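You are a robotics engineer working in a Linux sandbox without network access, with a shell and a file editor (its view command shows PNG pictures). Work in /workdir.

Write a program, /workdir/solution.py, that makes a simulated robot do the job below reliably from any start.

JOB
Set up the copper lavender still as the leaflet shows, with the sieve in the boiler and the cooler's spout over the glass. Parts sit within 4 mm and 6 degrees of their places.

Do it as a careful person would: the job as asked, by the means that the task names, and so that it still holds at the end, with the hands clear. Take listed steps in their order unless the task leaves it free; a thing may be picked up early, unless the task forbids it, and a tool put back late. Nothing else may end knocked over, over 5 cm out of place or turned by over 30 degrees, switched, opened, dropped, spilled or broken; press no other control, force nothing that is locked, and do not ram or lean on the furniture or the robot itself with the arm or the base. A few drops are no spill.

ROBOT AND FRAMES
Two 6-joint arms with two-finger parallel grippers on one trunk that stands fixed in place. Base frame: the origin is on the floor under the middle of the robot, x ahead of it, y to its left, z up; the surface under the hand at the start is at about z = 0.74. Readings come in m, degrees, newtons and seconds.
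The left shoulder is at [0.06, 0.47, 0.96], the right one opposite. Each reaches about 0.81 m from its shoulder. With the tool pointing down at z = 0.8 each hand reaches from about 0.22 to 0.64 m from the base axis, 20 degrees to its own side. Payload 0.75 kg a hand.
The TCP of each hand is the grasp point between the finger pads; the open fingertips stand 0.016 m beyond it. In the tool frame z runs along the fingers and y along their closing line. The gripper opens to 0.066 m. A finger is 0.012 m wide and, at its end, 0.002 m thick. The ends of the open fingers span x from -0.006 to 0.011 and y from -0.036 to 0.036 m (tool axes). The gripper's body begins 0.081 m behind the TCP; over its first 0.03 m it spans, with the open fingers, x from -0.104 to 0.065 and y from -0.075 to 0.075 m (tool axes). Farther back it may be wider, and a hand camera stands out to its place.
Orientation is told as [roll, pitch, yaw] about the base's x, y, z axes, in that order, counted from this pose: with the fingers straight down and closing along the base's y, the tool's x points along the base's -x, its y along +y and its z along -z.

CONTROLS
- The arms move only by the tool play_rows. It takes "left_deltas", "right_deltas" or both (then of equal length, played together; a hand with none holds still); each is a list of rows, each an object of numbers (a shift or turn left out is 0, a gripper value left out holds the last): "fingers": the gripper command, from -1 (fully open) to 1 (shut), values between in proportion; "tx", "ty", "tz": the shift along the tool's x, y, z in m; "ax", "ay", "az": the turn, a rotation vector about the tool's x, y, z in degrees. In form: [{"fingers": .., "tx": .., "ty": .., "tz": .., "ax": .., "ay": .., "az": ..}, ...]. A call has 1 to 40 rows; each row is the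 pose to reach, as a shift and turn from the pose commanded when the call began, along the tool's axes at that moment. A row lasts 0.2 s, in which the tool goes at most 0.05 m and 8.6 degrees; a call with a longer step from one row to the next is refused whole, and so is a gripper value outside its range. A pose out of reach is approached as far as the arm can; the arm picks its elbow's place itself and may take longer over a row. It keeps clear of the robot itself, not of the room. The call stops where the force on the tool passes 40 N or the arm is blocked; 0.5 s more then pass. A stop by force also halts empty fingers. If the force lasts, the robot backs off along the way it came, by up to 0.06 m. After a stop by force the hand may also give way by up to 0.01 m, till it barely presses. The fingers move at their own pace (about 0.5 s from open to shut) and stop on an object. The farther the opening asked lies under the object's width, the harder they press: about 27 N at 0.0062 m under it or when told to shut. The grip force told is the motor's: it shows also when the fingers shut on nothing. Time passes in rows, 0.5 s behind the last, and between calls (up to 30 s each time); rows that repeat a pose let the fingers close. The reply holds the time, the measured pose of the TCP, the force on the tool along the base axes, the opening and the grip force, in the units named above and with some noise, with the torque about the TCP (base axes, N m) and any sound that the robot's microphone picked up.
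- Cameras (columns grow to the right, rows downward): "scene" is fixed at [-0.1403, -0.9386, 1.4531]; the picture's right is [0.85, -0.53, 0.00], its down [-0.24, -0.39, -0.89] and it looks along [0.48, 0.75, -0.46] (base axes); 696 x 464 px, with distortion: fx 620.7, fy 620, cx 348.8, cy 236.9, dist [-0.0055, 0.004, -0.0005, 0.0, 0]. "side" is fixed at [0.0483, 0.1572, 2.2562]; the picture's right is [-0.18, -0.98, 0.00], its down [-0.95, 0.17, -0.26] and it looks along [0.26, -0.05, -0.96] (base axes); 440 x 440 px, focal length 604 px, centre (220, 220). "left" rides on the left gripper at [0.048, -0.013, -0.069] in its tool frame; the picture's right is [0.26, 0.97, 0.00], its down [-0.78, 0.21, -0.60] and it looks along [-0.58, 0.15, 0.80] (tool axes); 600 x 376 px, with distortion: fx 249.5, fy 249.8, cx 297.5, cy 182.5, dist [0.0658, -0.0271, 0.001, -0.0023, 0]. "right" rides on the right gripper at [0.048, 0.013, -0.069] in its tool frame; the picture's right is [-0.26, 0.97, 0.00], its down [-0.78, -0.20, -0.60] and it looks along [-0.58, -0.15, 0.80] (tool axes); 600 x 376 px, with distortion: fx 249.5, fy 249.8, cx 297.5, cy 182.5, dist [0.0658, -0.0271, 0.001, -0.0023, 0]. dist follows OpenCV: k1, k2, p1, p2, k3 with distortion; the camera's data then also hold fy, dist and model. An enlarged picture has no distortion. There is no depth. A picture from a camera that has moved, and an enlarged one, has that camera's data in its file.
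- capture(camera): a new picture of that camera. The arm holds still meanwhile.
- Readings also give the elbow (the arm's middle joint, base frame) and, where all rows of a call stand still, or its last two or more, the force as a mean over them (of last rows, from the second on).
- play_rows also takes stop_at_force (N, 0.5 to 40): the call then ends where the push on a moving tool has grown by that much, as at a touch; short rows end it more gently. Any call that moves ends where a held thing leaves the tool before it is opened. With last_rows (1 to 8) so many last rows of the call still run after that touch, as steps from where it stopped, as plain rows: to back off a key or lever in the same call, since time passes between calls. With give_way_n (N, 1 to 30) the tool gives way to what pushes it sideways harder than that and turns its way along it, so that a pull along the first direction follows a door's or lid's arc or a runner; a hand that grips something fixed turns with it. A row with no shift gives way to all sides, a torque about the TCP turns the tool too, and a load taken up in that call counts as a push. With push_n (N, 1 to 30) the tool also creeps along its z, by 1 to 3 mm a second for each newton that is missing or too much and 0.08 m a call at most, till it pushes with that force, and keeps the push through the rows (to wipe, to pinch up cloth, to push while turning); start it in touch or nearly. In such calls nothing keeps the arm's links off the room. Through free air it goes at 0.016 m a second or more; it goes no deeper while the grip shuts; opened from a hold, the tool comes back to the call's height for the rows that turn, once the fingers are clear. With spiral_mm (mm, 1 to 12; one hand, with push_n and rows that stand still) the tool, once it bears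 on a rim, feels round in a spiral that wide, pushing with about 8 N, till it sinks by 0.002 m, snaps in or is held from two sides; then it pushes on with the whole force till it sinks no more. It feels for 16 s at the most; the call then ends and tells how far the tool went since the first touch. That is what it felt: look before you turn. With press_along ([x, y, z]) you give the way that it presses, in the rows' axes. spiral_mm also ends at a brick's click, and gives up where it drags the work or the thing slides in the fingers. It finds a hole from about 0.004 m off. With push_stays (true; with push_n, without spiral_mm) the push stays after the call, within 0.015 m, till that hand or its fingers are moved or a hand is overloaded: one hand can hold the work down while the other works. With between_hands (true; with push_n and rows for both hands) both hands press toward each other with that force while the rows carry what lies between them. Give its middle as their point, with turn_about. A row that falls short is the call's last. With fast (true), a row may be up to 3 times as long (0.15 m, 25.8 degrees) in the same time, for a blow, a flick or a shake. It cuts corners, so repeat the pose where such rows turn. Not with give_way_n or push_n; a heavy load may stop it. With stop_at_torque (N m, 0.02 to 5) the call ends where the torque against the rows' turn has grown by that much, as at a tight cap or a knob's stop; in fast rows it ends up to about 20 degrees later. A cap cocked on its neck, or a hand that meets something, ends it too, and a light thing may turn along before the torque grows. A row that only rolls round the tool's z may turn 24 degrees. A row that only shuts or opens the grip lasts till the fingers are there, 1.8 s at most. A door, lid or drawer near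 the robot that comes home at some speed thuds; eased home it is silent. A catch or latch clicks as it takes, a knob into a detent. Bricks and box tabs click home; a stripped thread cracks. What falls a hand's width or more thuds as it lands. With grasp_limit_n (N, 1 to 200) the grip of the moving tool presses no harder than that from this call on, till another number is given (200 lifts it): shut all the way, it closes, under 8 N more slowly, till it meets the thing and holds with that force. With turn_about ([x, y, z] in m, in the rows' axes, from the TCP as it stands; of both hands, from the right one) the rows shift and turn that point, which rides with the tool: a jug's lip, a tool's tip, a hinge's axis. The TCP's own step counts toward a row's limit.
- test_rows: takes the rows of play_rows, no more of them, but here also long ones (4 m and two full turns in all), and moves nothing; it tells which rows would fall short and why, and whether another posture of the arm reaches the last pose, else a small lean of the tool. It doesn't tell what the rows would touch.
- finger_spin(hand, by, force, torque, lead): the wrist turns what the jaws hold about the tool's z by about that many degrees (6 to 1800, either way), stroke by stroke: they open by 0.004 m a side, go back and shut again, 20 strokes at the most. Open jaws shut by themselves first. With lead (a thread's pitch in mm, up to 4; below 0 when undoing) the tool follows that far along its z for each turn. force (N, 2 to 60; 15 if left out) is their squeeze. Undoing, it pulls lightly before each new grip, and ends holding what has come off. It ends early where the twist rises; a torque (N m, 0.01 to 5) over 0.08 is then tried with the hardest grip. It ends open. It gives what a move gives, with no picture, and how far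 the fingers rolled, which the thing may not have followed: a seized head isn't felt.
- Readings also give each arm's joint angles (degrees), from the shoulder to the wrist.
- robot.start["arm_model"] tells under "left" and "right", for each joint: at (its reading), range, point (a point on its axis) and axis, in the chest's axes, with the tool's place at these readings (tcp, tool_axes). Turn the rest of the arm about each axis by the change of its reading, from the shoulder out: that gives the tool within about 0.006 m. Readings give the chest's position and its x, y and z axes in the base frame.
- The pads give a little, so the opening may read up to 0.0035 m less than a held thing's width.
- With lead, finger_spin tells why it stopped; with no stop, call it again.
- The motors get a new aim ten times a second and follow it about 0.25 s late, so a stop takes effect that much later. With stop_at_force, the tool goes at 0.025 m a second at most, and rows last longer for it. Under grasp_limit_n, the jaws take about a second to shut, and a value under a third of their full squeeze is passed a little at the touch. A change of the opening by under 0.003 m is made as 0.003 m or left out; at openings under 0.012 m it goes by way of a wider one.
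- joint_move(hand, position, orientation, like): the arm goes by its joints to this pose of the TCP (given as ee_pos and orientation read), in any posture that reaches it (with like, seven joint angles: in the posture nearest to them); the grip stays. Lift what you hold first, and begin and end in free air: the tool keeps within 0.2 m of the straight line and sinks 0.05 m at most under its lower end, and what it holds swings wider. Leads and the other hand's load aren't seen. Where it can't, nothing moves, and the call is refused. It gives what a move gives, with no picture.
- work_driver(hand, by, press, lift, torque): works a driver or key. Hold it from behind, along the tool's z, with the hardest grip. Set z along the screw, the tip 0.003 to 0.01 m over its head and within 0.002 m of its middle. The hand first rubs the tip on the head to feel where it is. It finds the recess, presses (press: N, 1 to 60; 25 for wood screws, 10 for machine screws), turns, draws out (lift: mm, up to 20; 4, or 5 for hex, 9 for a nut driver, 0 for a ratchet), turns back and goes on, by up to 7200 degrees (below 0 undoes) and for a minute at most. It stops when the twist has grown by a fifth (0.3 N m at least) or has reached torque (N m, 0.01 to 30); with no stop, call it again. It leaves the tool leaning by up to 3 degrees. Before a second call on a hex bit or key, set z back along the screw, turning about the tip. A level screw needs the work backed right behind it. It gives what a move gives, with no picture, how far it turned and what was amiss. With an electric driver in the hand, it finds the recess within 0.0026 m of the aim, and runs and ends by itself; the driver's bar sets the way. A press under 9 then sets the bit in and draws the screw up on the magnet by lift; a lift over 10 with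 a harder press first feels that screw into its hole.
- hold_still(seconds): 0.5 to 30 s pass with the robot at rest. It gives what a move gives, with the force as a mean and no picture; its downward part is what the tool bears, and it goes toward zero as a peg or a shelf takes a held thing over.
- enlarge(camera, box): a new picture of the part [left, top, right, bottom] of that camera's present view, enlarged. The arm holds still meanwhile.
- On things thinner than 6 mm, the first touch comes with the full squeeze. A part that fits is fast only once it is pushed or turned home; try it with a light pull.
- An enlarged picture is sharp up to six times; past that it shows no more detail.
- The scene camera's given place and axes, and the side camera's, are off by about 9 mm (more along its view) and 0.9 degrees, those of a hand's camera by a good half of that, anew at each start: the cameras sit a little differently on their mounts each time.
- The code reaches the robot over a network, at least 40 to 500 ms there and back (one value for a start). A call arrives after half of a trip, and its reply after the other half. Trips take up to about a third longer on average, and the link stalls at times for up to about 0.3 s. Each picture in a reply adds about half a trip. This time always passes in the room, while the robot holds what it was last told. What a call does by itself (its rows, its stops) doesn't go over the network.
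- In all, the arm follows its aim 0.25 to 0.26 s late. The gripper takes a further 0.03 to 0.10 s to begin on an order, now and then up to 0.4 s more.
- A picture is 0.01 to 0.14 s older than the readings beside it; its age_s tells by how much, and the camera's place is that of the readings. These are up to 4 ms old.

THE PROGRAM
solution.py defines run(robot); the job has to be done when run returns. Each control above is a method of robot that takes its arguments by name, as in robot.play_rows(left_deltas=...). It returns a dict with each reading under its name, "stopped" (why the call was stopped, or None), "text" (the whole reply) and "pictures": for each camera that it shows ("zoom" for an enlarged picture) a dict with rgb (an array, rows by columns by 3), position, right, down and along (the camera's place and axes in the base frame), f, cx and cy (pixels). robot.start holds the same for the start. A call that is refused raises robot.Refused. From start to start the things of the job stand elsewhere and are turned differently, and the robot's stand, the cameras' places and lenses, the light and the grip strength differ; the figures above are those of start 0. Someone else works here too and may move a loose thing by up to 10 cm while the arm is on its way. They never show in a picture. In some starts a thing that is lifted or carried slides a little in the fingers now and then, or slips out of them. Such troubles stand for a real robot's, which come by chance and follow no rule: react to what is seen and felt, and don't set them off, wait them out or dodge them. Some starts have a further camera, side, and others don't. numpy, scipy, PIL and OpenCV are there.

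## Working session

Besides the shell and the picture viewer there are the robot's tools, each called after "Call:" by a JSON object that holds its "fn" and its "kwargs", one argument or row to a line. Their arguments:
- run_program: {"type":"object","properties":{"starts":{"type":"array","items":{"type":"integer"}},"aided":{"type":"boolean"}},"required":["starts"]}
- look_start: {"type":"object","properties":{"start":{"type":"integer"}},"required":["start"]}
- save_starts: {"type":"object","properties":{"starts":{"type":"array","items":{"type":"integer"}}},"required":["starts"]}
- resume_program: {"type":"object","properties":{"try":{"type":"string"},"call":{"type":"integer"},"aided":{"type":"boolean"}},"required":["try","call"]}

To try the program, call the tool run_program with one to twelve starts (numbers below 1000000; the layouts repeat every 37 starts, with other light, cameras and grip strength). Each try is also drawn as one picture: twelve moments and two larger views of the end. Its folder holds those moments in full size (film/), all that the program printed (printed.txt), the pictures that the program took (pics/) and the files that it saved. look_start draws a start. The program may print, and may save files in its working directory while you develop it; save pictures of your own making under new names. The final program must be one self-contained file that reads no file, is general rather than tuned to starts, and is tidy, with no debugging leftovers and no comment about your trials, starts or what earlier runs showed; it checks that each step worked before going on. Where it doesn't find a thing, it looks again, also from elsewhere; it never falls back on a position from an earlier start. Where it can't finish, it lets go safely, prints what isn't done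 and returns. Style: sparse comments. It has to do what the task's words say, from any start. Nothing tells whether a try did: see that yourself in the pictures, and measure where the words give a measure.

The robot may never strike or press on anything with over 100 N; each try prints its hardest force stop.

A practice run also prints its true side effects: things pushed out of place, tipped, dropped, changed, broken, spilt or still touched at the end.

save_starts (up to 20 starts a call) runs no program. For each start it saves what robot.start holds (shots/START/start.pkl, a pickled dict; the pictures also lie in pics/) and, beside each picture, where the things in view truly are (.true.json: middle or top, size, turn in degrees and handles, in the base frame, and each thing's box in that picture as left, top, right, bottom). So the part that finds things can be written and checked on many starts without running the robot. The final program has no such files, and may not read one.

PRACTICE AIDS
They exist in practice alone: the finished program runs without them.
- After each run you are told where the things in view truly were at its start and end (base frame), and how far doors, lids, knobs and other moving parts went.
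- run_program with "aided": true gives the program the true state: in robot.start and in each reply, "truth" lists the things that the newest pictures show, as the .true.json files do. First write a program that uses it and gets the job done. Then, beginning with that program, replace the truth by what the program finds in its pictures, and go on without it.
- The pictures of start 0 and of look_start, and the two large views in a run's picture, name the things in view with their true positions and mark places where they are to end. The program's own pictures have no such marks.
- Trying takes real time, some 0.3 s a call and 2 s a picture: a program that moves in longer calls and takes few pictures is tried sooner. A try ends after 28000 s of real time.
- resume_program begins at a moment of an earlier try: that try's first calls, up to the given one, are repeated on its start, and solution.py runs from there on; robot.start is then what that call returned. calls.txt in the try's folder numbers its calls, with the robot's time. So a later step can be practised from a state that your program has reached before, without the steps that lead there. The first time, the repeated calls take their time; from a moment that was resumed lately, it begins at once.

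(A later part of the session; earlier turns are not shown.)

Call:
{"fn": "run_program", "kwargs": {
  "starts": [431,432,433,434,435,436,437,438,439,440,441,442]
}}

```text
start 431: the program ran to its end; ended at 997 s after 539 calls; force stops 0; side effects: none; picture: runs/029_start431/film.png
truly, at the start (base frame, m): spirit burner middle [0.399, 0.121, 0.769], turned -132.0 degrees; boiler middle [0.645, 0.255, 0.784], turned -90.0 degrees; sieve middle [0.4, 0.262, 0.769], turned -110.0 degrees; column middle [0.638, 0.155, 0.775], turned 101.0 degrees; onion head middle [0.53, 0.255, 0.782], turned -90.0 degrees; cooler middle [0.653, -0.258, 0.788], turned -86.0 degrees; cooling coil middle [0.407, -0.411, 0.761], turned 178.0 degrees; swan neck middle [0.597, -0.31, 0.802], turned 180.0 degrees; thermometer middle [0.492, -0.224, 0.765], turned -72.0 degrees; collecting glass middle [0.423, -0.03, 0.776], turned -40.0 degrees; still stand middle [0.56, -0.02, 0.795], turned -90.0 degrees; lavender still board middle [0.55, -0.02, 0.772], turned -90.0 degrees
truly, at the end (base frame, m): spirit burner middle [0.578, 0.044, 0.785], turned -144.0 degrees; boiler middle [0.579, 0.045, 0.846], turned -115.0 degrees; sieve middle [0.58, 0.044, 0.881], turned -166.0 degrees; column middle [0.579, 0.046, 0.893], turned 91.0 degrees; onion head middle [0.579, 0.045, 0.938], turned -61.0 degrees; cooler middle [0.565, -0.091, 0.868], turned -87.0 degrees; cooling coil middle [0.578, -0.091, 0.883], turned -67.0 degrees; swan neck middle [0.579, -0.023, 0.966], turned -91.0 degrees; thermometer middle [0.58, 0.015, 1.013], turned -1.0 degrees; collecting glass middle [0.521, -0.09, 0.792], turned -45.0 degrees
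truly, parts that move: brown carton back top flap turns from 90 (shut) to 0 (open) degrees: 0 at the start, 0 to 0 on the way, 0 at the end; brown carton front top flap turns from 90 (shut) to 0 (open) degrees: 0 at the start, 0 to 0 on the way, 0 at the end; brown carton left top flap turns from 90 (shut) to 0 (open) degrees: 0 at the start, 0 to 0 on the way, 0 at the end
the collecting glass isn't where it was
The still is set up.

start 432: the program crashed; ended at 964 s after 586 calls; force stops 0; side effects: none; picture: runs/029_start432/film.png
truly, at the start (base frame, m): spirit burner middle [0.441, 0.168, 0.769], turned -36.0 degrees; boiler middle [0.636, 0.297, 0.784], turned -54.0 degrees; sieve middle [0.416, 0.022, 0.769], turned 169.0 degrees; column middle [0.543, 0.161, 0.775], turned -96.0 degrees; onion head middle [0.527, 0.316, 0.782], turned 82.0 degrees; cooler middle [0.665, -0.223, 0.788], turned -177.0 degrees; cooling coil middle [0.541, -0.416, 0.761], turned 1.0 degrees; swan neck middle [0.597, -0.31, 0.802], turned 180.0 degrees; thermometer middle [0.457, -0.162, 0.765], turned -95.0 degrees; collecting glass middle [0.403, -0.076, 0.776], turned -43.0 degrees; still stand middle [0.56, -0.02, 0.795], turned -90.0 degrees; lavender still board middle [0.55, -0.02, 0.772], turned -90.0 degrees
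truly, at the end (base frame, m): spirit burner middle [0.578, 0.044, 0.785], turned -60.0 degrees; boiler middle [0.578, 0.045, 0.846], turned -71.0 degrees; sieve middle [0.579, 0.044, 0.881], turned -159.0 degrees; column middle [0.578, 0.044, 0.893], turned -168.0 degrees; onion head middle [0.578, 0.044, 0.938], turned 86.0 degrees; cooler middle [0.566, -0.09, 0.868], turned -89.0 degrees; cooling coil middle [0.58, -0.09, 0.883], turned 176.0 degrees; swan neck middle [0.601, -0.354, 0.762], turned -165.0 degrees; thermometer middle [0.457, -0.162, 0.765], turned -95.0 degrees; collecting glass middle [0.52, -0.089, 0.792], turned -59.0 degrees; still stand middle [0.56, -0.02, 0.795], turned -90.0 degrees; lavender still leaflet middle [0.834, 0.299, 0.873], turned -87.0 degrees; lavender still board middle [0.55, -0.02, 0.772], turned -90.0 degrees; thyme tin middle [0.995, -0.02, 0.765], turned 90.0 degrees; nougat box middle [1.025, 0.065, 0.753], turned 3.0 degrees; carton leaflet middle [0.826, -0.22, 0.873], turned 90.0 degrees
truly, parts that move: brown carton front top flap turns from 90 (shut) to 0 (open) degrees: 0 at the start, 0 to 0 on the way, 0 at the end; brown carton back top flap turns from 90 (shut) to 0 (open) degrees: 0 at the start, 0 to 0 on the way, 0 at the end; brown carton left top flap turns from 90 (shut) to 0 (open) degrees: 0 at the start, 0 to 0 on the way, 0 at the end
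the spirit burner isn't where it was
the left arm stopped: stopped in row 10 (left hand): the held thing left the tool; the commanded pose is now the measured one
the left arm stopped: stopped in row 9 (left hand): the held thing left the tool; the commanded pose is now the measured one
the left arm stopped: stopped in row 9 (left hand): the held thing left the tool; the commanded pose is now the measured one
the right arm stopped: stopped in row 15 (right hand): the held thing left the tool; the commanded pose is now the measured one
the right arm stopped: stopped in row 6 (right hand): the held thing left the tool; the commanded pose is now the measured one
no grip brings the swan neck to its place
Traceback (most recent call last):
  File "solution.py", line 2345, in run
    done = job.assemble()
  File "solution.py", line 2315, in assemble
    if not self.attempt(self.move):
           ~~~~~~~~~~~~^^^^^^^^^^^
  File "solution.py", line 2296, in attempt
    step()
    ~~~~^^
  File "solution.py", line 2277, in move
    part, self.aside = self.choose()
                       ~~~~~~~~~~~^^
  File "solution.py", line 2254, in choose
    part, top = inspect(cell, name), name
                ~~~~~~~^^^^^^^^^^^^
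  File "solution.py", line 1671, in inspect
    part = seek(cell, last, last.centre(), 0.27, last.shape.radius + 0.028, 0.025, [last.T])
  File "solution.py", line 1656, in seek
    locate(cell, [last.name], views, spots_near(cell, target, reach), hints)
    ~~~~~~^^^^^^^^^^^^^^^^^^^^^^^^^^^^^^^^^^^^^^^^^^^^^^^^^^^^^^^^^^^^^^^^^^
  File "solution.py", line 1591, in locate
    fits = [tried(cell, name, T[k], views) for k in np.nonzero(score[:4] >= min(score[0], 0.7 * score[0]))[0]]
                                                                                ~~~~~^^^
IndexError: index 0 is out of bounds for axis 0 with size 0

start 433: the program ran to its end; ended at 785 s after 515 calls; force stops 0; side effects: none; picture: runs/029_start433/film.png
truly, at the start (base frame, m): spirit burner middle [0.42, 0.262, 0.769], turned 143.0 degrees; boiler middle [0.638, 0.335, 0.78], turned -164.0 degrees; sieve middle [0.345, 0.222, 0.757], turned -58.0 degrees; column middle [0.615, 0.214, 0.775], turned -5.0 degrees; onion head middle [0.53, 0.255, 0.782], turned -90.0 degrees; cooler middle [0.688, -0.122, 0.788], turned -176.0 degrees; cooling coil middle [0.573, -0.24, 0.799], turned -56.0 degrees; swan neck middle [0.597, -0.31, 0.802], turned 180.0 degrees; thermometer middle [0.484, -0.224, 0.765], turned -41.0 degrees; collecting glass middle [0.439, -0.062, 0.776], turned -121.0 degrees; still stand middle [0.56, -0.02, 0.795], turned -90.0 degrees; lavender still board middle [0.55, -0.02, 0.772], turned -90.0 degrees
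truly, at the end (base frame, m): spirit burner middle [0.579, 0.044, 0.785], turned 103.0 degrees; boiler middle [0.579, 0.044, 0.846], turned 145.0 degrees; sieve middle [0.58, 0.045, 0.881], turned -119.0 degrees; column middle [0.58, 0.044, 0.893], turned -34.0 degrees; onion head middle [0.581, 0.045, 0.938], turned -74.0 degrees; cooler middle [0.565, -0.089, 0.868], turned -90.0 degrees; cooling coil middle [0.579, -0.089, 0.883], turned -39.0 degrees; swan neck middle [0.58, -0.022, 0.966], turned -90.0 degrees; thermometer middle [0.58, 0.015, 1.013], turned 32.0 degrees; collecting glass middle [0.519, -0.09, 0.792], turned -126.0 degrees
truly, parts that move: brown carton back top flap turns from 90 (shut) to 0 (open) degrees: 0 at the start, 0 to 0 on the way, 0 at the end; brown carton front top flap turns from 90 (shut) to 0 (open) degrees: 0 at the start, 0 to 0 on the way, 0 at the end; brown carton left top flap turns from 90 (shut) to 0 (open) degrees: 0 at the start, 0 to 0 on the way, 0 at the end
the swan neck has shifted in the fingers
The still is set up.

start 434: the program ran to its end; ended at 872 s after 537 calls; force stops 0; side effects: none; picture: runs/029_start434/film.png
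truly, at the start (base frame, m): spirit burner middle [0.411, 0.068, 0.769], turned -60.0 degrees; boiler middle [0.645, 0.205, 0.784], turned -90.0 degrees; sieve middle [0.429, -0.091, 0.769], turned 20.0 degrees; column middle [0.542, 0.175, 0.775], turned -77.0 degrees; onion head middle [0.525, 0.345, 0.764], turned 16.0 degrees; cooler middle [0.534, -0.257, 0.788], turned -96.0 degrees; cooling coil middle [0.526, -0.466, 0.761], turned 178.0 degrees; swan neck middle [0.597, -0.36, 0.802], turned 180.0 degrees; thermometer middle [0.366, -0.173, 0.755], turned -94.0 degrees; collecting glass middle [0.438, -0.297, 0.776], turned 8.0 degrees; still stand middle [0.56, -0.07, 0.795], turned -90.0 degrees; lavender still board middle [0.55, -0.07, 0.772], turned -90.0 degrees
truly, at the end (base frame, m): spirit burner middle [0.578, -0.005, 0.785], turned -69.0 degrees; boiler middle [0.579, -0.006, 0.846], turned -92.0 degrees; sieve middle [0.58, -0.005, 0.881], turned 62.0 degrees; column middle [0.578, -0.006, 0.893], turned -63.0 degrees; onion head middle [0.579, -0.006, 0.938], turned -137.0 degrees; cooler middle [0.566, -0.14, 0.868], turned -90.0 degrees; cooling coil middle [0.579, -0.141, 0.883], turned 16.0 degrees; swan neck middle [0.579, -0.073, 0.966], turned -89.0 degrees; thermometer middle [0.577, -0.036, 1.013], turned 117.0 degrees; collecting glass middle [0.521, -0.139, 0.792], turned 15.0 degrees
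truly, parts that move: brown carton back top flap turns from 90 (shut) to 0 (open) degrees: 0 at the start, 0 to 0 on the way, 0 at the end; brown carton front top flap turns from 90 (shut) to 0 (open) degrees: 0 at the start, 0 to 0 on the way, 0 at the end; brown carton left top flap turns from 90 (shut) to 0 (open) degrees: 0 at the start, 0 to 0 on the way, 0 at the end
The still is set up.

start 435: the program ran to its end; ended at 1116 s after 546 calls; force stops 0; side effects: none; picture: runs/029_start435/film.png
truly, at the start (base frame, m): spirit burner middle [0.378, 0.052, 0.765], turned -45.0 degrees; boiler middle [0.666, 0.229, 0.784], turned 86.0 degrees; sieve middle [0.353, 0.262, 0.757], turned 111.0 degrees; column middle [0.566, 0.16, 0.775], turned 19.0 degrees; onion head middle [0.53, 0.255, 0.782], turned -90.0 degrees; cooler middle [0.661, -0.238, 0.788], turned -157.0 degrees; cooling coil middle [0.528, -0.206, 0.799], turned -19.0 degrees; swan neck middle [0.597, -0.31, 0.802], turned 180.0 degrees; thermometer middle [0.472, -0.291, 0.765], turned 20.0 degrees; collecting glass middle [0.331, -0.019, 0.757], turned 88.0 degrees; still stand middle [0.56, -0.02, 0.795], turned -90.0 degrees; lavender still board middle [0.55, -0.02, 0.772], turned -90.0 degrees
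truly, at the end (base frame, m): spirit burner middle [0.579, 0.044, 0.785], turned -50.0 degrees; boiler middle [0.579, 0.044, 0.846], turned 68.0 degrees; sieve middle [0.579, 0.043, 0.881], turned 164.0 degrees; column middle [0.579, 0.044, 0.893], turned 9.0 degrees; onion head middle [0.58, 0.044, 0.938], turned -69.0 degrees; cooler middle [0.566, -0.09, 0.868], turned -88.0 degrees; cooling coil middle [0.579, -0.089, 0.883], turned -33.0 degrees; swan neck middle [0.58, -0.023, 0.966], turned -90.0 degrees; thermometer middle [0.581, 0.015, 1.013], turned 62.0 degrees; collecting glass middle [0.521, -0.09, 0.792], turned -65.0 degrees
truly, parts that move: brown carton front top flap turns from 90 (shut) to 0 (open) degrees: 0 at the start, 0 to 0 on the way, 0 at the end; brown carton left top flap turns from 90 (shut) to 0 (open) degrees: 0 at the start, 0 to 0 on the way, 0 at the end; brown carton back top flap turns from 90 (shut) to 0 (open) degrees: 0 at the start, 0 to 0 on the way, 0 at the end
the spirit burner has shifted in the fingers
The still is set up.

start 436: the program ran to its end; ended at 902 s after 517 calls; force stops 0; side effects: none; picture: runs/029_start436/film.png
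truly, at the start (base frame, m): spirit burner middle [0.35, 0.151, 0.757], turned -29.0 degrees; boiler middle [0.555, 0.297, 0.784], turned 42.0 degrees; sieve middle [0.399, 0.066, 0.769], turned 10.0 degrees; column middle [0.59, 0.163, 0.775], turned -90.0 degrees; onion head middle [0.663, 0.161, 0.782], turned -177.0 degrees; cooler middle [0.678, -0.187, 0.788], turned -2.0 degrees; cooling coil middle [0.567, -0.203, 0.799], turned -123.0 degrees; swan neck middle [0.597, -0.31, 0.802], turned 180.0 degrees; thermometer middle [0.356, -0.125, 0.753], turned 75.0 degrees; collecting glass middle [0.413, 0.001, 0.776], turned 87.0 degrees; still stand middle [0.56, -0.02, 0.795], turned -90.0 degrees; lavender still board middle [0.55, -0.02, 0.772], turned -90.0 degrees
truly, at the end (base frame, m): spirit burner middle [0.579, 0.045, 0.785], turned 22.0 degrees; boiler middle [0.579, 0.044, 0.846], turned 53.0 degrees; sieve middle [0.579, 0.043, 0.881], turned 48.0 degrees; column middle [0.578, 0.044, 0.893], turned -100.0 degrees; onion head middle [0.578, 0.044, 0.938], turned 158.0 degrees; cooler middle [0.566, -0.089, 0.868], turned -91.0 degrees; cooling coil middle [0.58, -0.089, 0.883], turned -123.0 degrees; swan neck middle [0.579, -0.022, 0.966], turned -89.0 degrees; thermometer middle [0.578, 0.016, 1.013], turned 157.0 degrees; collecting glass middle [0.521, -0.089, 0.792], turned 72.0 degrees
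truly, parts that move: brown carton back top flap turns from 90 (shut) to 0 (open) degrees: 0 at the start, 0 to 0 on the way, 0 at the end; brown carton front top flap turns from 90 (shut) to 0 (open) degrees: 0 at the start, 0 to 0 on the way, 0 at the end; brown carton left top flap turns from 90 (shut) to 0 (open) degrees: 0 at the start, 0 to 0 on the way, 0 at the end
the collecting glass has shifted in the fingers
the onion head isn't where it was
the swan neck has shifted in the fingers
The still is set up.

start 437: the program ran to its end; ended at 766 s after 509 calls; force stops 0; side effects: none; picture: runs/029_start437/film.png
truly, at the start (base frame, m): spirit burner middle [0.394, -0.049, 0.769], turned -52.0 degrees; boiler middle [0.664, 0.263, 0.784], turned 175.0 degrees; sieve middle [0.399, 0.127, 0.769], turned 138.0 degrees; column middle [0.59, 0.163, 0.775], turned -90.0 degrees; onion head middle [0.477, 0.398, 0.764], turned 151.0 degrees; cooler middle [0.647, -0.21, 0.788], turned -90.0 degrees; cooling coil middle [0.566, -0.25, 0.799], turned 45.0 degrees; swan neck middle [0.597, -0.31, 0.802], turned 180.0 degrees; thermometer middle [0.373, -0.185, 0.753], turned -21.0 degrees; collecting glass middle [0.355, 0.021, 0.764], turned 165.0 degrees; still stand middle [0.56, -0.02, 0.795], turned -90.0 degrees; lavender still board middle [0.55, -0.02, 0.772], turned -90.0 degrees
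truly, at the end (base frame, m): spirit burner middle [0.577, 0.045, 0.785], turned -28.0 degrees; boiler middle [0.579, 0.045, 0.846], turned 148.0 degrees; sieve middle [0.579, 0.044, 0.881], turned -179.0 degrees; column middle [0.579, 0.045, 0.893], turned -101.0 degrees; onion head middle [0.58, 0.045, 0.938], turned 133.0 degrees; cooler middle [0.565, -0.089, 0.868], turned -90.0 degrees; cooling coil middle [0.579, -0.089, 0.883], turned 44.0 degrees; swan neck middle [0.58, -0.023, 0.966], turned -91.0 degrees; thermometer middle [0.581, 0.015, 1.013], turned -67.0 degrees; collecting glass middle [0.52, -0.09, 0.792], turned 145.0 degrees
truly, parts that move: brown carton left top flap turns from 90 (shut) to 0 (open) degrees: 0 at the start, 0 to 0 on the way, 0 at the end; brown carton back top flap turns from 90 (shut) to 0 (open) degrees: 0 at the start, 0 to 0 on the way, 0 at the end
the sieve has shifted in the fingers
the thermometer isn't where it was
The still is set up.

start 438: the program ran to its end; ended at 867 s after 514 calls; force stops 0; side effects: none; picture: runs/029_start438/film.png
truly, at the start (base frame, m): spirit burner middle [0.371, 0.12, 0.763], turned -48.0 degrees; boiler middle [0.639, 0.3, 0.784], turned 71.0 degrees; sieve middle [0.451, 0.293, 0.769], turned 42.0 degrees; column middle [0.642, 0.18, 0.775], turned 35.0 degrees; onion head middle [0.528, 0.165, 0.782], turned 7.0 degrees; cooler middle [0.63, -0.231, 0.788], turned 162.0 degrees; cooling coil middle [0.545, -0.21, 0.799], turned -90.0 degrees; swan neck middle [0.598, -0.31, 0.802], turned -180.0 degrees; thermometer middle [0.332, -0.319, 0.753], turned 59.0 degrees; collecting glass middle [0.349, -0.017, 0.764], turned 134.0 degrees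; still stand middle [0.56, -0.02, 0.795], turned -90.0 degrees; lavender still board middle [0.55, -0.02, 0.772], turned -90.0 degrees
truly, at the end (base frame, m): spirit burner middle [0.579, 0.045, 0.785], turned 35.0 degrees; boiler middle [0.578, 0.045, 0.846], turned 49.0 degrees; sieve middle [0.578, 0.044, 0.881], turned 81.0 degrees; column middle [0.578, 0.044, 0.893], turned 21.0 degrees; onion head middle [0.578, 0.044, 0.938], turned 41.0 degrees; cooler middle [0.566, -0.089, 0.868], turned -91.0 degrees; cooling coil middle [0.58, -0.09, 0.883], turned -85.0 degrees; swan neck middle [0.579, -0.022, 0.966], turned -89.0 degrees; thermometer middle [0.579, 0.015, 1.013], turned -124.0 degrees; collecting glass middle [0.522, -0.089, 0.792], turned 111.0 degrees
truly, parts that move: brown carton left top flap turns from 90 (shut) to 0 (open) degrees: 0 at the start, 0 to 0 on the way, 0 at the end; brown carton front top flap turns from 90 (shut) to 0 (open) degrees: 0 at the start, 0 to 0 on the way, 0 at the end; brown carton back top flap turns from 90 (shut) to 0 (open) degrees: 0 at the start, 0 to 0 on the way, 0 at the end
the sieve has shifted in the fingers
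The still is set up.

start 439: the program ran to its end; ended at 830 s after 474 calls; force stops 0; side effects: none; picture: runs/029_start439/film.png
truly, at the start (base frame, m): spirit burner middle [0.432, 0.144, 0.769], turned -73.0 degrees; boiler middle [0.581, 0.406, 0.784], turned -140.0 degrees; sieve middle [0.367, 0.129, 0.757], turned -9.0 degrees; column middle [0.651, 0.262, 0.775], turned -165.0 degrees; onion head middle [0.375, 0.428, 0.775], turned -162.0 degrees; cooler middle [0.577, -0.117, 0.788], turned -170.0 degrees; cooling coil middle [0.55, -0.308, 0.761], turned 2.0 degrees; swan neck middle [0.597, -0.21, 0.802], turned 180.0 degrees; thermometer middle [0.402, -0.134, 0.765], turned 157.0 degrees; collecting glass middle [0.406, 0.003, 0.776], turned -86.0 degrees; still stand middle [0.56, 0.08, 0.795], turned -90.0 degrees; lavender still board middle [0.55, 0.08, 0.772], turned -90.0 degrees
truly, at the end (base frame, m): spirit burner middle [0.579, 0.145, 0.785], turned -58.0 degrees; boiler middle [0.578, 0.145, 0.846], turned -174.0 degrees; sieve middle [0.579, 0.145, 0.881], turned 2.0 degrees; column middle [0.579, 0.145, 0.893], turned 176.0 degrees; onion head middle [0.579, 0.145, 0.938], turned -138.0 degrees; cooler middle [0.566, 0.011, 0.868], turned -91.0 degrees; cooling coil middle [0.579, 0.011, 0.883], turned 117.0 degrees; swan neck middle [0.579, 0.079, 0.966], turned -90.0 degrees; thermometer middle [0.58, 0.116, 1.013], turned 161.0 degrees; collecting glass middle [0.521, 0.009, 0.792], turned -73.0 degrees
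truly, parts that move: brown carton back top flap turns from 90 (shut) to 0 (open) degrees: 0 at the start, 0 to 0 on the way, 0 at the end
The still is set up.

start 440: the program ran to its end; ended at 980 s after 593 calls; force stops 0; side effects: none; picture: runs/029_start440/film.png
truly, at the start (base frame, m): spirit burner middle [0.428, 0.034, 0.769], turned 34.0 degrees; boiler middle [0.645, 0.305, 0.784], turned -90.0 degrees; sieve middle [0.373, 0.166, 0.764], turned 102.0 degrees; column middle [0.642, 0.213, 0.775], turned -14.0 degrees; onion head middle [0.521, 0.322, 0.782], turned -67.0 degrees; cooler middle [0.64, -0.166, 0.788], turned 73.0 degrees; cooling coil middle [0.52, -0.199, 0.799], turned -26.0 degrees; swan neck middle [0.598, -0.26, 0.802], turned -180.0 degrees; thermometer middle [0.405, -0.097, 0.765], turned 35.0 degrees; collecting glass middle [0.361, -0.169, 0.764], turned -176.0 degrees; still stand middle [0.56, 0.03, 0.795], turned -90.0 degrees; lavender still board middle [0.55, 0.03, 0.772], turned -90.0 degrees
truly, at the end (base frame, m): spirit burner middle [0.579, 0.096, 0.785], turned 40.0 degrees; boiler middle [0.578, 0.094, 0.846], turned -104.0 degrees; sieve middle [0.579, 0.093, 0.881], turned 174.0 degrees; column middle [0.579, 0.094, 0.893], turned -31.0 degrees; onion head middle [0.58, 0.094, 0.938], turned -57.0 degrees; cooler middle [0.566, -0.04, 0.868], turned -89.0 degrees; cooling coil middle [0.58, -0.04, 0.883], turned -57.0 degrees; swan neck middle [0.579, 0.027, 0.966], turned -90.0 degrees; thermometer middle [0.579, 0.065, 1.013], turned 47.0 degrees; collecting glass middle [0.521, -0.04, 0.792], turned 11.0 degrees
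truly, parts that move: brown carton left top flap turns from 90 (shut) to 0 (open) degrees: 0 at the start, 0 to 0 on the way, 0 at the end; brown carton front top flap turns from 90 (shut) to 0 (open) degrees: 0 at the start, 0 to 0 on the way, 0 at the end; brown carton back top flap turns from 90 (shut) to 0 (open) degrees: 0 at the start, 0 to 0 on the way, 0 at the end
the right arm stopped: stopped in row 7 (right hand): the held thing left the tool; the commanded pose is now the measured one
The still is set up.

start 441: the program ran to its end; ended at 770 s after 491 calls; force stops 0; side effects: none; picture: runs/029_start441/film.png
truly, at the start (base frame, m): spirit burner middle [0.505, 0.099, 0.769], turned -176.0 degrees; boiler middle [0.694, 0.198, 0.784], turned -21.0 degrees; sieve middle [0.414, 0.179, 0.757], turned -173.0 degrees; column middle [0.64, 0.063, 0.775], turned -90.0 degrees; onion head middle [0.533, 0.214, 0.782], turned -127.0 degrees; cooler middle [0.669, -0.311, 0.788], turned -161.0 degrees; cooling coil middle [0.595, -0.31, 0.799], turned -90.0 degrees; swan neck middle [0.648, -0.41, 0.802], turned -180.0 degrees; thermometer middle [0.473, -0.132, 0.765], turned 89.0 degrees; collecting glass middle [0.449, -0.195, 0.776], turned 84.0 degrees
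truly, at the end (base frame, m): spirit burner middle [0.628, -0.055, 0.785], turned 173.0 degrees; boiler middle [0.628, -0.055, 0.846], turned -33.0 degrees; sieve middle [0.628, -0.054, 0.881], turned 143.0 degrees; column middle [0.628, -0.054, 0.893], turned 156.0 degrees; onion head middle [0.629, -0.054, 0.938], turned -102.0 degrees; cooler middle [0.616, -0.19, 0.868], turned -89.0 degrees; cooling coil middle [0.63, -0.189, 0.883], turned -103.0 degrees; swan neck middle [0.63, -0.121, 0.966], turned -89.0 degrees; thermometer middle [0.631, -0.083, 1.013], turned 117.0 degrees; collecting glass middle [0.57, -0.189, 0.792], turned 80.0 degrees
truly, parts that move: brown carton back top flap turns from 90 (shut) to 0 (open) degrees: 0 at the start, 0 to 0 on the way, 0 at the end; brown carton back wall turns from 90 (shut) to 0 (open) degrees: 178 at the start, 178 to 178 on the way, 178 at the end
the spirit burner has shifted in the fingers
The still is set up.

start 442: the program ran to its end; ended at 773 s after 511 calls; force stops 0; side effects: none; picture: runs/029_start442/film.png
truly, at the start (base frame, m): spirit burner middle [0.563, 0.16, 0.769], turned 149.0 degrees; boiler middle [0.695, 0.205, 0.784], turned -90.0 degrees; sieve middle [0.49, -0.079, 0.769], turned -132.0 degrees; column middle [0.64, 0.113, 0.775], turned -90.0 degrees; onion head middle [0.583, 0.255, 0.782], turned 42.0 degrees; cooler middle [0.702, -0.274, 0.788], turned -179.0 degrees; cooling coil middle [0.595, -0.298, 0.799], turned -27.0 degrees; swan neck middle [0.647, -0.36, 0.802], turned 180.0 degrees; thermometer middle [0.505, -0.384, 0.765], turned 30.0 degrees; collecting glass middle [0.456, -0.212, 0.776], turned 21.0 degrees
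truly, at the end (base frame, m): spirit burner middle [0.627, -0.005, 0.785], turned 130.0 degrees; boiler middle [0.628, -0.006, 0.846], turned -134.0 degrees; sieve middle [0.629, -0.005, 0.881], turned -93.0 degrees; column middle [0.629, -0.006, 0.893], turned -108.0 degrees; onion head middle [0.63, -0.006, 0.938], turned 51.0 degrees; cooler middle [0.616, -0.14, 0.868], turned -89.0 degrees; cooling coil middle [0.629, -0.14, 0.883], turned -41.0 degrees; swan neck middle [0.63, -0.072, 0.966], turned -90.0 degrees; thermometer middle [0.63, -0.035, 1.013], turned -12.0 degrees; collecting glass middle [0.571, -0.14, 0.792], turned 17.0 degrees
truly, parts that move: brown carton back top flap turns from 90 (shut) to 0 (open) degrees: 0 at the start, 0 to 0 on the way, 0 at the end; brown carton front top flap turns from 90 (shut) to 0 (open) degrees: 0 at the start, 0 to 0 on the way, 0 at the end; brown carton left top flap turns from 90 (shut) to 0 (open) degrees: 0 at the start, 0 to 0 on the way, 0 at the end
the spirit burner isn't where it was
the fingers didn't close well on the spirit burner
the cooler has shifted in the fingers
The still is set up.
```

View /workdir/runs/029_start432/film.png

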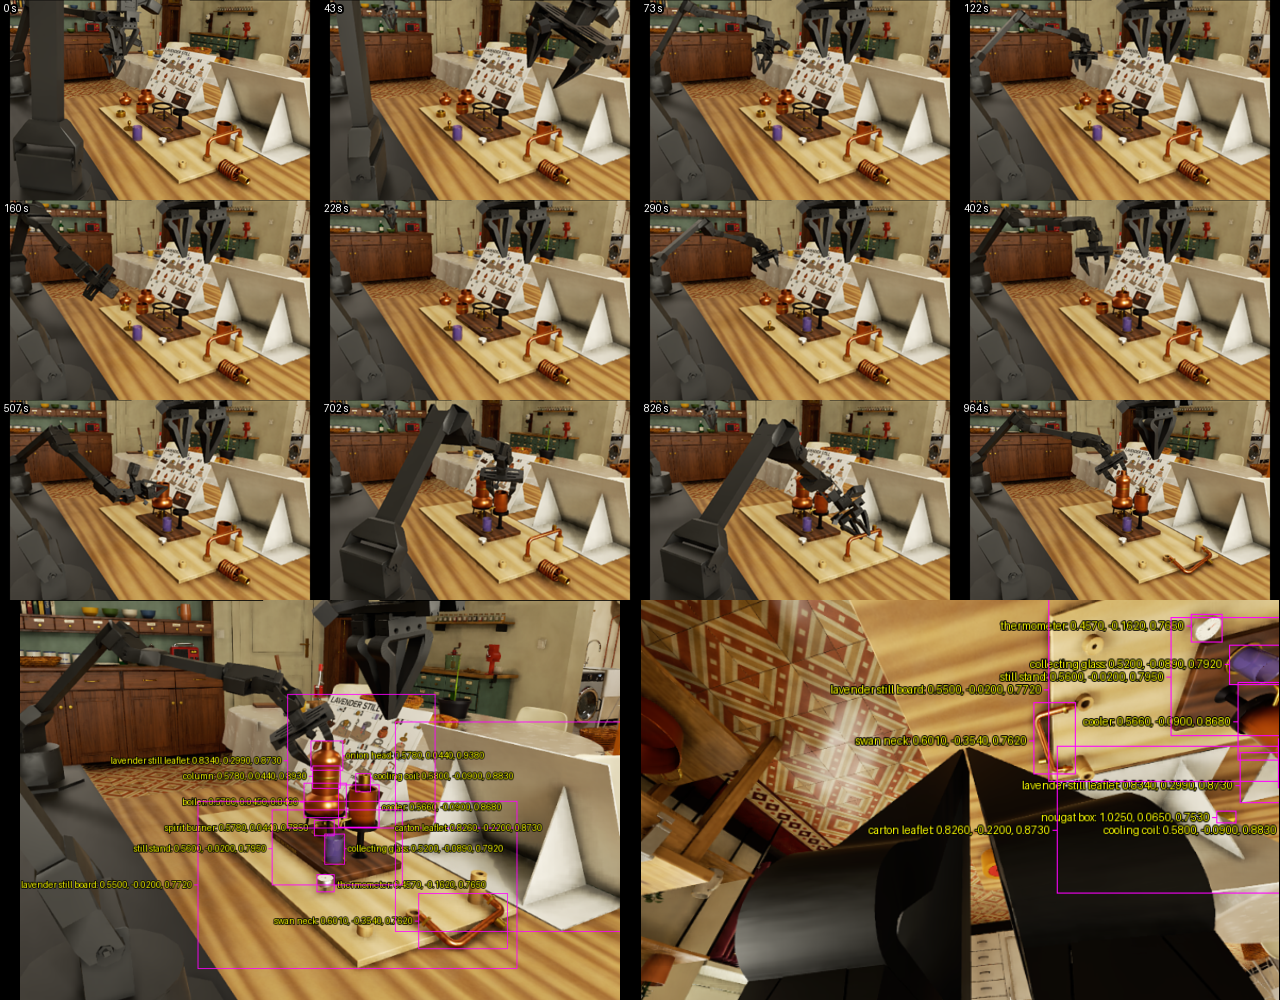

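```bash
cd /workdir; cat src/f_locate.py
```

```text
# ---------------------------------------------------------------- locating the loose parts

AREA = [(0.05, -0.12), (0.05, -0.36), (-0.16, -0.36), (-0.16, -0.12),
        (0.05, 0.12), (0.05, 0.36), (-0.16, 0.36), (-0.16, 0.12)]


def ground(cell, P):
    """The height of the table, the board or the stand's plate under the points."""
    z = TABLE_Z
    for body, half, rise in ((cell.board, (0.16, 0.34), 0.012), (cell.stand, (0.075, 0.13), 0.016)):
        z = z + rise * (np.abs(carry(inverse(body.T), P)[..., :2]) < half).all(-1)
    return z


def over_stand(cell, P):
    return ground(cell, P) > TABLE_Z + 0.02


def attitudes(kind, upright):
    """The ways that a loose part may be turned."""
    turns = about(2, np.arange(1 if len(kind.shape.solids) < 3 else 12) * 30 * DEG)
    return turns if upright else np.concatenate([swing(EZ, axis) @ turns for axis in sphere(70)])


def resting(cell, shape, spots, turns):
    """Poses of the shape over each spot, turned in each way, down on the ground."""
    rise = -((shape.corners - shape.centre) @ turns[:, 2].T).min(0)
    centre = np.c_[spots[:, :2], ground(cell, spots)][:, None] + np.outer(rise, EZ)
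    return pose(centre - turns @ shape.centre, turns).reshape(-1, 4, 4)


def hovering(cell, part):
    P = carry(part.world(), part.shape.corners)
    return (P[:, 2] - ground(cell, P)).min()


def propped(cell, part):
    """Whether the part's weight bears between the points where it touches the table or other things."""
    P = carry(part.T, part.shape.skin(0.004))
    clear = gap(P[:, None], 0, cell.things([part]))
    feet = P[clear < np.clip(clear.min(), 0, 0.006) + 0.004] - carry(part.T, part.kind.balance)
    return len(feet) > 0 and (feet @ about(2, AROUND)[:, 0].T).max(0).min() > -0.006


def busy_spots(maps, spots, most):
    """The spots that show the most edges in all pictures."""
    total = seen = 0
    for m in maps:
        y, x = m.pixels(m.view.project(spots))
        blur = 0.012 * m.scale
        density = (cv2.GaussianBlur(m.image(m.bold), (0, 0), blur)
                   / (cv2.GaussianBlur(m.open.astype(np.float32), (0, 0), blur) + 0.1))
        total, seen = total + np.log1p(density[y, x] * m.scale / 10) * m.open[y, x], seen + m.open[y, x]
    return spots[np.argsort(-total / (seen + 0.3))[:most]]


def evidence(edges, body=None):
    """The edge support of a body, lessened where little of it was in sight."""
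    support, count = agreement(edges, body)
    return support * count / (count + 25)


def find_spin(views, part, things):
    """Turns the cooler or the coil about its axis till its pipe fits best. Returns how well that is."""
    T, scores, spins = part.T, [], np.arange(0, 360, 8 if not part.kind.round else 30) * DEG
    for spin in spins:
        part.T = T @ pose(R=about(2, spin))
        edges = [Edges(v, part, [b for b in things if b is not part] + [part], 5) for v in views if v.faces(part)]
        support = np.concatenate([e.support(1.6)[e.solid == 1] for e in edges] + [np.zeros(12)])
        scores.append(support.mean())
    part.T = T @ pose(R=about(2, spins[np.argmax(scores)]))
    return max(scores)


def flipped(part):
    return nudged(part.T, np.r_[0, 0, 0, math.pi * part.T[:3, 0]], part.pivot)


def find_mouth(views, glass, things):
    """Turns the glass end for end if its floor and inner rim fit better so. Returns by how much they do."""
    poses = glass.T, flipped(glass)
    scores = [sum(agreement([Edges(v, Body("inside", GLASS_INSIDE, T), things, 4)])[0] for v in views if v.faces(glass))
              for T in poses]
    glass.T = poses[np.argmax(scores)]
    return np.ptp(scores)


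def steady(cell, part):
    """Sets a part that stands nearly upright on the table or the board exactly on its ground."""
    axis, level = part.T[:3, 2], ground(cell, part.T[:3, 3])
    stands = angle(axis, EZ) < 6 * DEG and abs(part.T[2, 3] - level) < 0.005
    if stands and part.kind is not NECK and not over_stand(cell, part.T[:3, 3]):
        part.T = nudged(part.T, np.r_[0, 0, 0, turn_of(swing(axis, EZ))], part.pivot)
        part.T[2, 3] = level
        part.doubt(2, 0.3, 0.4)
    else:
        part.doubt(2, 3)


def tried(cell, name, T, views):
    """The evidence for a part as fitted from the pose T, less if it could not stay so, and that part."""
    part, things = Part(name, T), cell.things()
    edges = fit(views, [part], [part], things, keep=False)
    if evidence(edges) > 0.2 and (part.kind is GLASS or len(part.shape.solids) == 2):
        part.plain = (find_mouth if part.kind is GLASS else find_spin)(views, part, things) > 0.22
        edges = fit(views, [part], [part], things, wide=False, keep=False)
    print("unpropped", name, "%.2f" % evidence(edges), part.centre().round(3), part.T[:3, 2].round(1)) if evidence(edges) > SURE and not propped(cell, part) else None  #dbg
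    return evidence(edges) - 0.13 * (not propped(cell, part)), part


def overlap(cell, a, b):
    """Whether two parts would take up the same room. On the stand they do nest."""
    apart = norm(a.centre() - b.centre())
    if apart > a.shape.radius + b.shape.radius or over_stand(cell, b.centre()):
        return False
    inside = b.shape.distance(carry(inverse(b.world()) @ a.world(), a.shape.skin(0.006))) < -MM
    return inside.mean() > 0.02 or apart < 0.02


def locate(cell, names, views, spots, hints=()):
    """Looks for the named parts near the spots, and enters those that the pictures leave no doubt about.
    Hints are poses near which the first of them may be too, on the ground or not."""
    found = [tried(cell, names[0], T, views) for T in hints]
    for upright in (True, False):
        wanted = [n for n in names if n not in cell.parts]
        if not wanted:
            return
        maps = [EdgeMap(v, (v.eye()[2] - TABLE_Z - 0.03) / 0.85, cell.things(), cell.parts.values()) for v in views]
        likely = busy_spots(maps, spots, 200 * len(wanted) + 300)
        for name in wanted:
            kind = KIT[name]
            T = resting(cell, kind.shape, likely, attitudes(kind, upright))
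            T, score = hunt(maps, kind.shape, T, [0.006, 0.004, 0.002], cell.rng, len(kind.shape.solids) < 3, most=100)
            fits = [tried(cell, name, T[k], views) for k in np.nonzero(score[:4] >= min(score[0], 0.7 * score[0]))[0]]
            fits.append(tried(cell, name, flipped(max(fits, key=lambda f: f[0])[1]), views))
            found += [(worth - 20 * max(abs(hovering(cell, part)) - 0.004, 0), part) for worth, part in fits]
        if len(hints) and not upright:
            shape = KIT[names[0]].shape
            T = jittered(np.array(hints), 3000, np.r_[[0.01] * 3, [25 * DEG] * 3], shape.centre, cell.rng)
            T = hunt(maps, shape, T, [0.006, 0.004, 0.002], cell.rng, len(shape.solids) < 3)[0]
            found += [tried(cell, names[0], M, views) for M in T[:3]]
        CANDIDATES.append(list(found))  #dbg
        for worth, part in sorted(found, key=lambda f: -f[0]):
            if (worth > SURE + 0.11 * upright and part.name not in cell.parts
                    and not any(overlap(cell, part, b) for b in cell.parts.values())):
                steady(cell, part)
                cell.parts[part.name] = part
                part.worth = worth  #dbg
                print("found", part.name, "%.2f" % worth, part.centre().round(3), "tilt %.0f" % (angle(part.T[:3, 2], EZ) / DEG), part.T[:3, 2].round(1), "" if part.plain else "unsure")  #dbg
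CANDIDATES = []  #dbg


def spots_near(cell, centre, reach):
    x, y = grid(np.arange(-0.36, 0.165, 0.007), np.arange(-0.58, 0.58, 0.007))
    spots = carry(cell.board.T, np.c_[x, y, 0 * x + 0.028])
    return spots[norm((spots - centre)[:, :2]) < reach]


def scan(cell, target, distance, radius, subjects=()):
    """Looks at the target from a side that it was not lately seen from."""
    used = [sight for point, sight in cell.looked if norm(point - target) < 0.08][-3:]
    arm = cell.face(target, distance, used)
    views, edges = cell.observe(arm, subjects, (target, radius))
    cell.looked.append((target, unit(target - views[0].eye())))
    return views, edges


def survey(cell, rounds=4):
    """Looks over the whole work area till every part is found."""
    views = []
    for distance, nearer, wider in ((0.42, 0, 1), (0.42, 0, 1), (0.38, 0.1, 1.25), (0.34, 0, 1))[:rounds]:
        for x, y in AREA:
            views += scan(cell, carry(cell.board.T, [x - nearer, y * wider, 0.03]), distance, 0.15)[0][1:]
        if "swan neck" not in cell.parts:
            worth, neck = tried(cell, "swan neck", cell.board.T @ NECK_ON_POSTS, views)
            if worth > SURE:
                neck.doubt(2, 1.5)
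                cell.parts[neck.name] = neck
        views = views[-16:]
        locate(cell, list(KIT), views, spots_near(cell, WORK_AREA, 1.0))
        if len(cell.parts) == len(KIT):
            return
    raise Trouble("not found: " + ", ".join(n for n in KIT if n not in cell.parts))


def second_opinion(cell, name):
    """Searches the whole area for a loose part, in case something else was taken for it."""
    last = cell.parts.get(name)
    if last and not cell.busy.held and not over_stand(cell, last.centre()):
        del cell.parts[name]
        try:
            survey(cell, 1)
        finally:
            cell.parts.setdefault(name, last)


def seek(cell, last, target, distance, radius, reach, hints=()):
    """Looks for a part within `reach` of the target, from two sides or more. Returns it if it is there."""
    views, part, cell.sought = [], None, last
    try:
        for looks in (2, 1, 1):
            views += [scan(cell, target, distance, radius)[0][-1] for _ in range(looks)]
            locate(cell, [last.name], views, spots_near(cell, target, reach), hints)
            part = cell.parts.pop(last.name, None)
            if part is None or part.plain:
                break
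    finally:
        cell.sought = None
    return part


def inspect(cell, name):
    """Makes sure of a part's pose by close looks, and seeks it farther and farther off if it has gone."""
    for _ in range(3):
        if name not in cell.parts:
            survey(cell)
        last = cell.parts.pop(name)
        part = seek(cell, last, last.centre(), 0.27, last.shape.radius + 0.028, 0.025, [last.T])
        if part:
            cell.parts[name] = part
            return part
        part = seek(cell, last, np.r_[last.centre()[:2], TABLE_Z + 0.03], 0.4, 0.17, 0.16)
        if part:
            cell.parts[name] = part
    raise Trouble(f"the {name} can't be made out")
```

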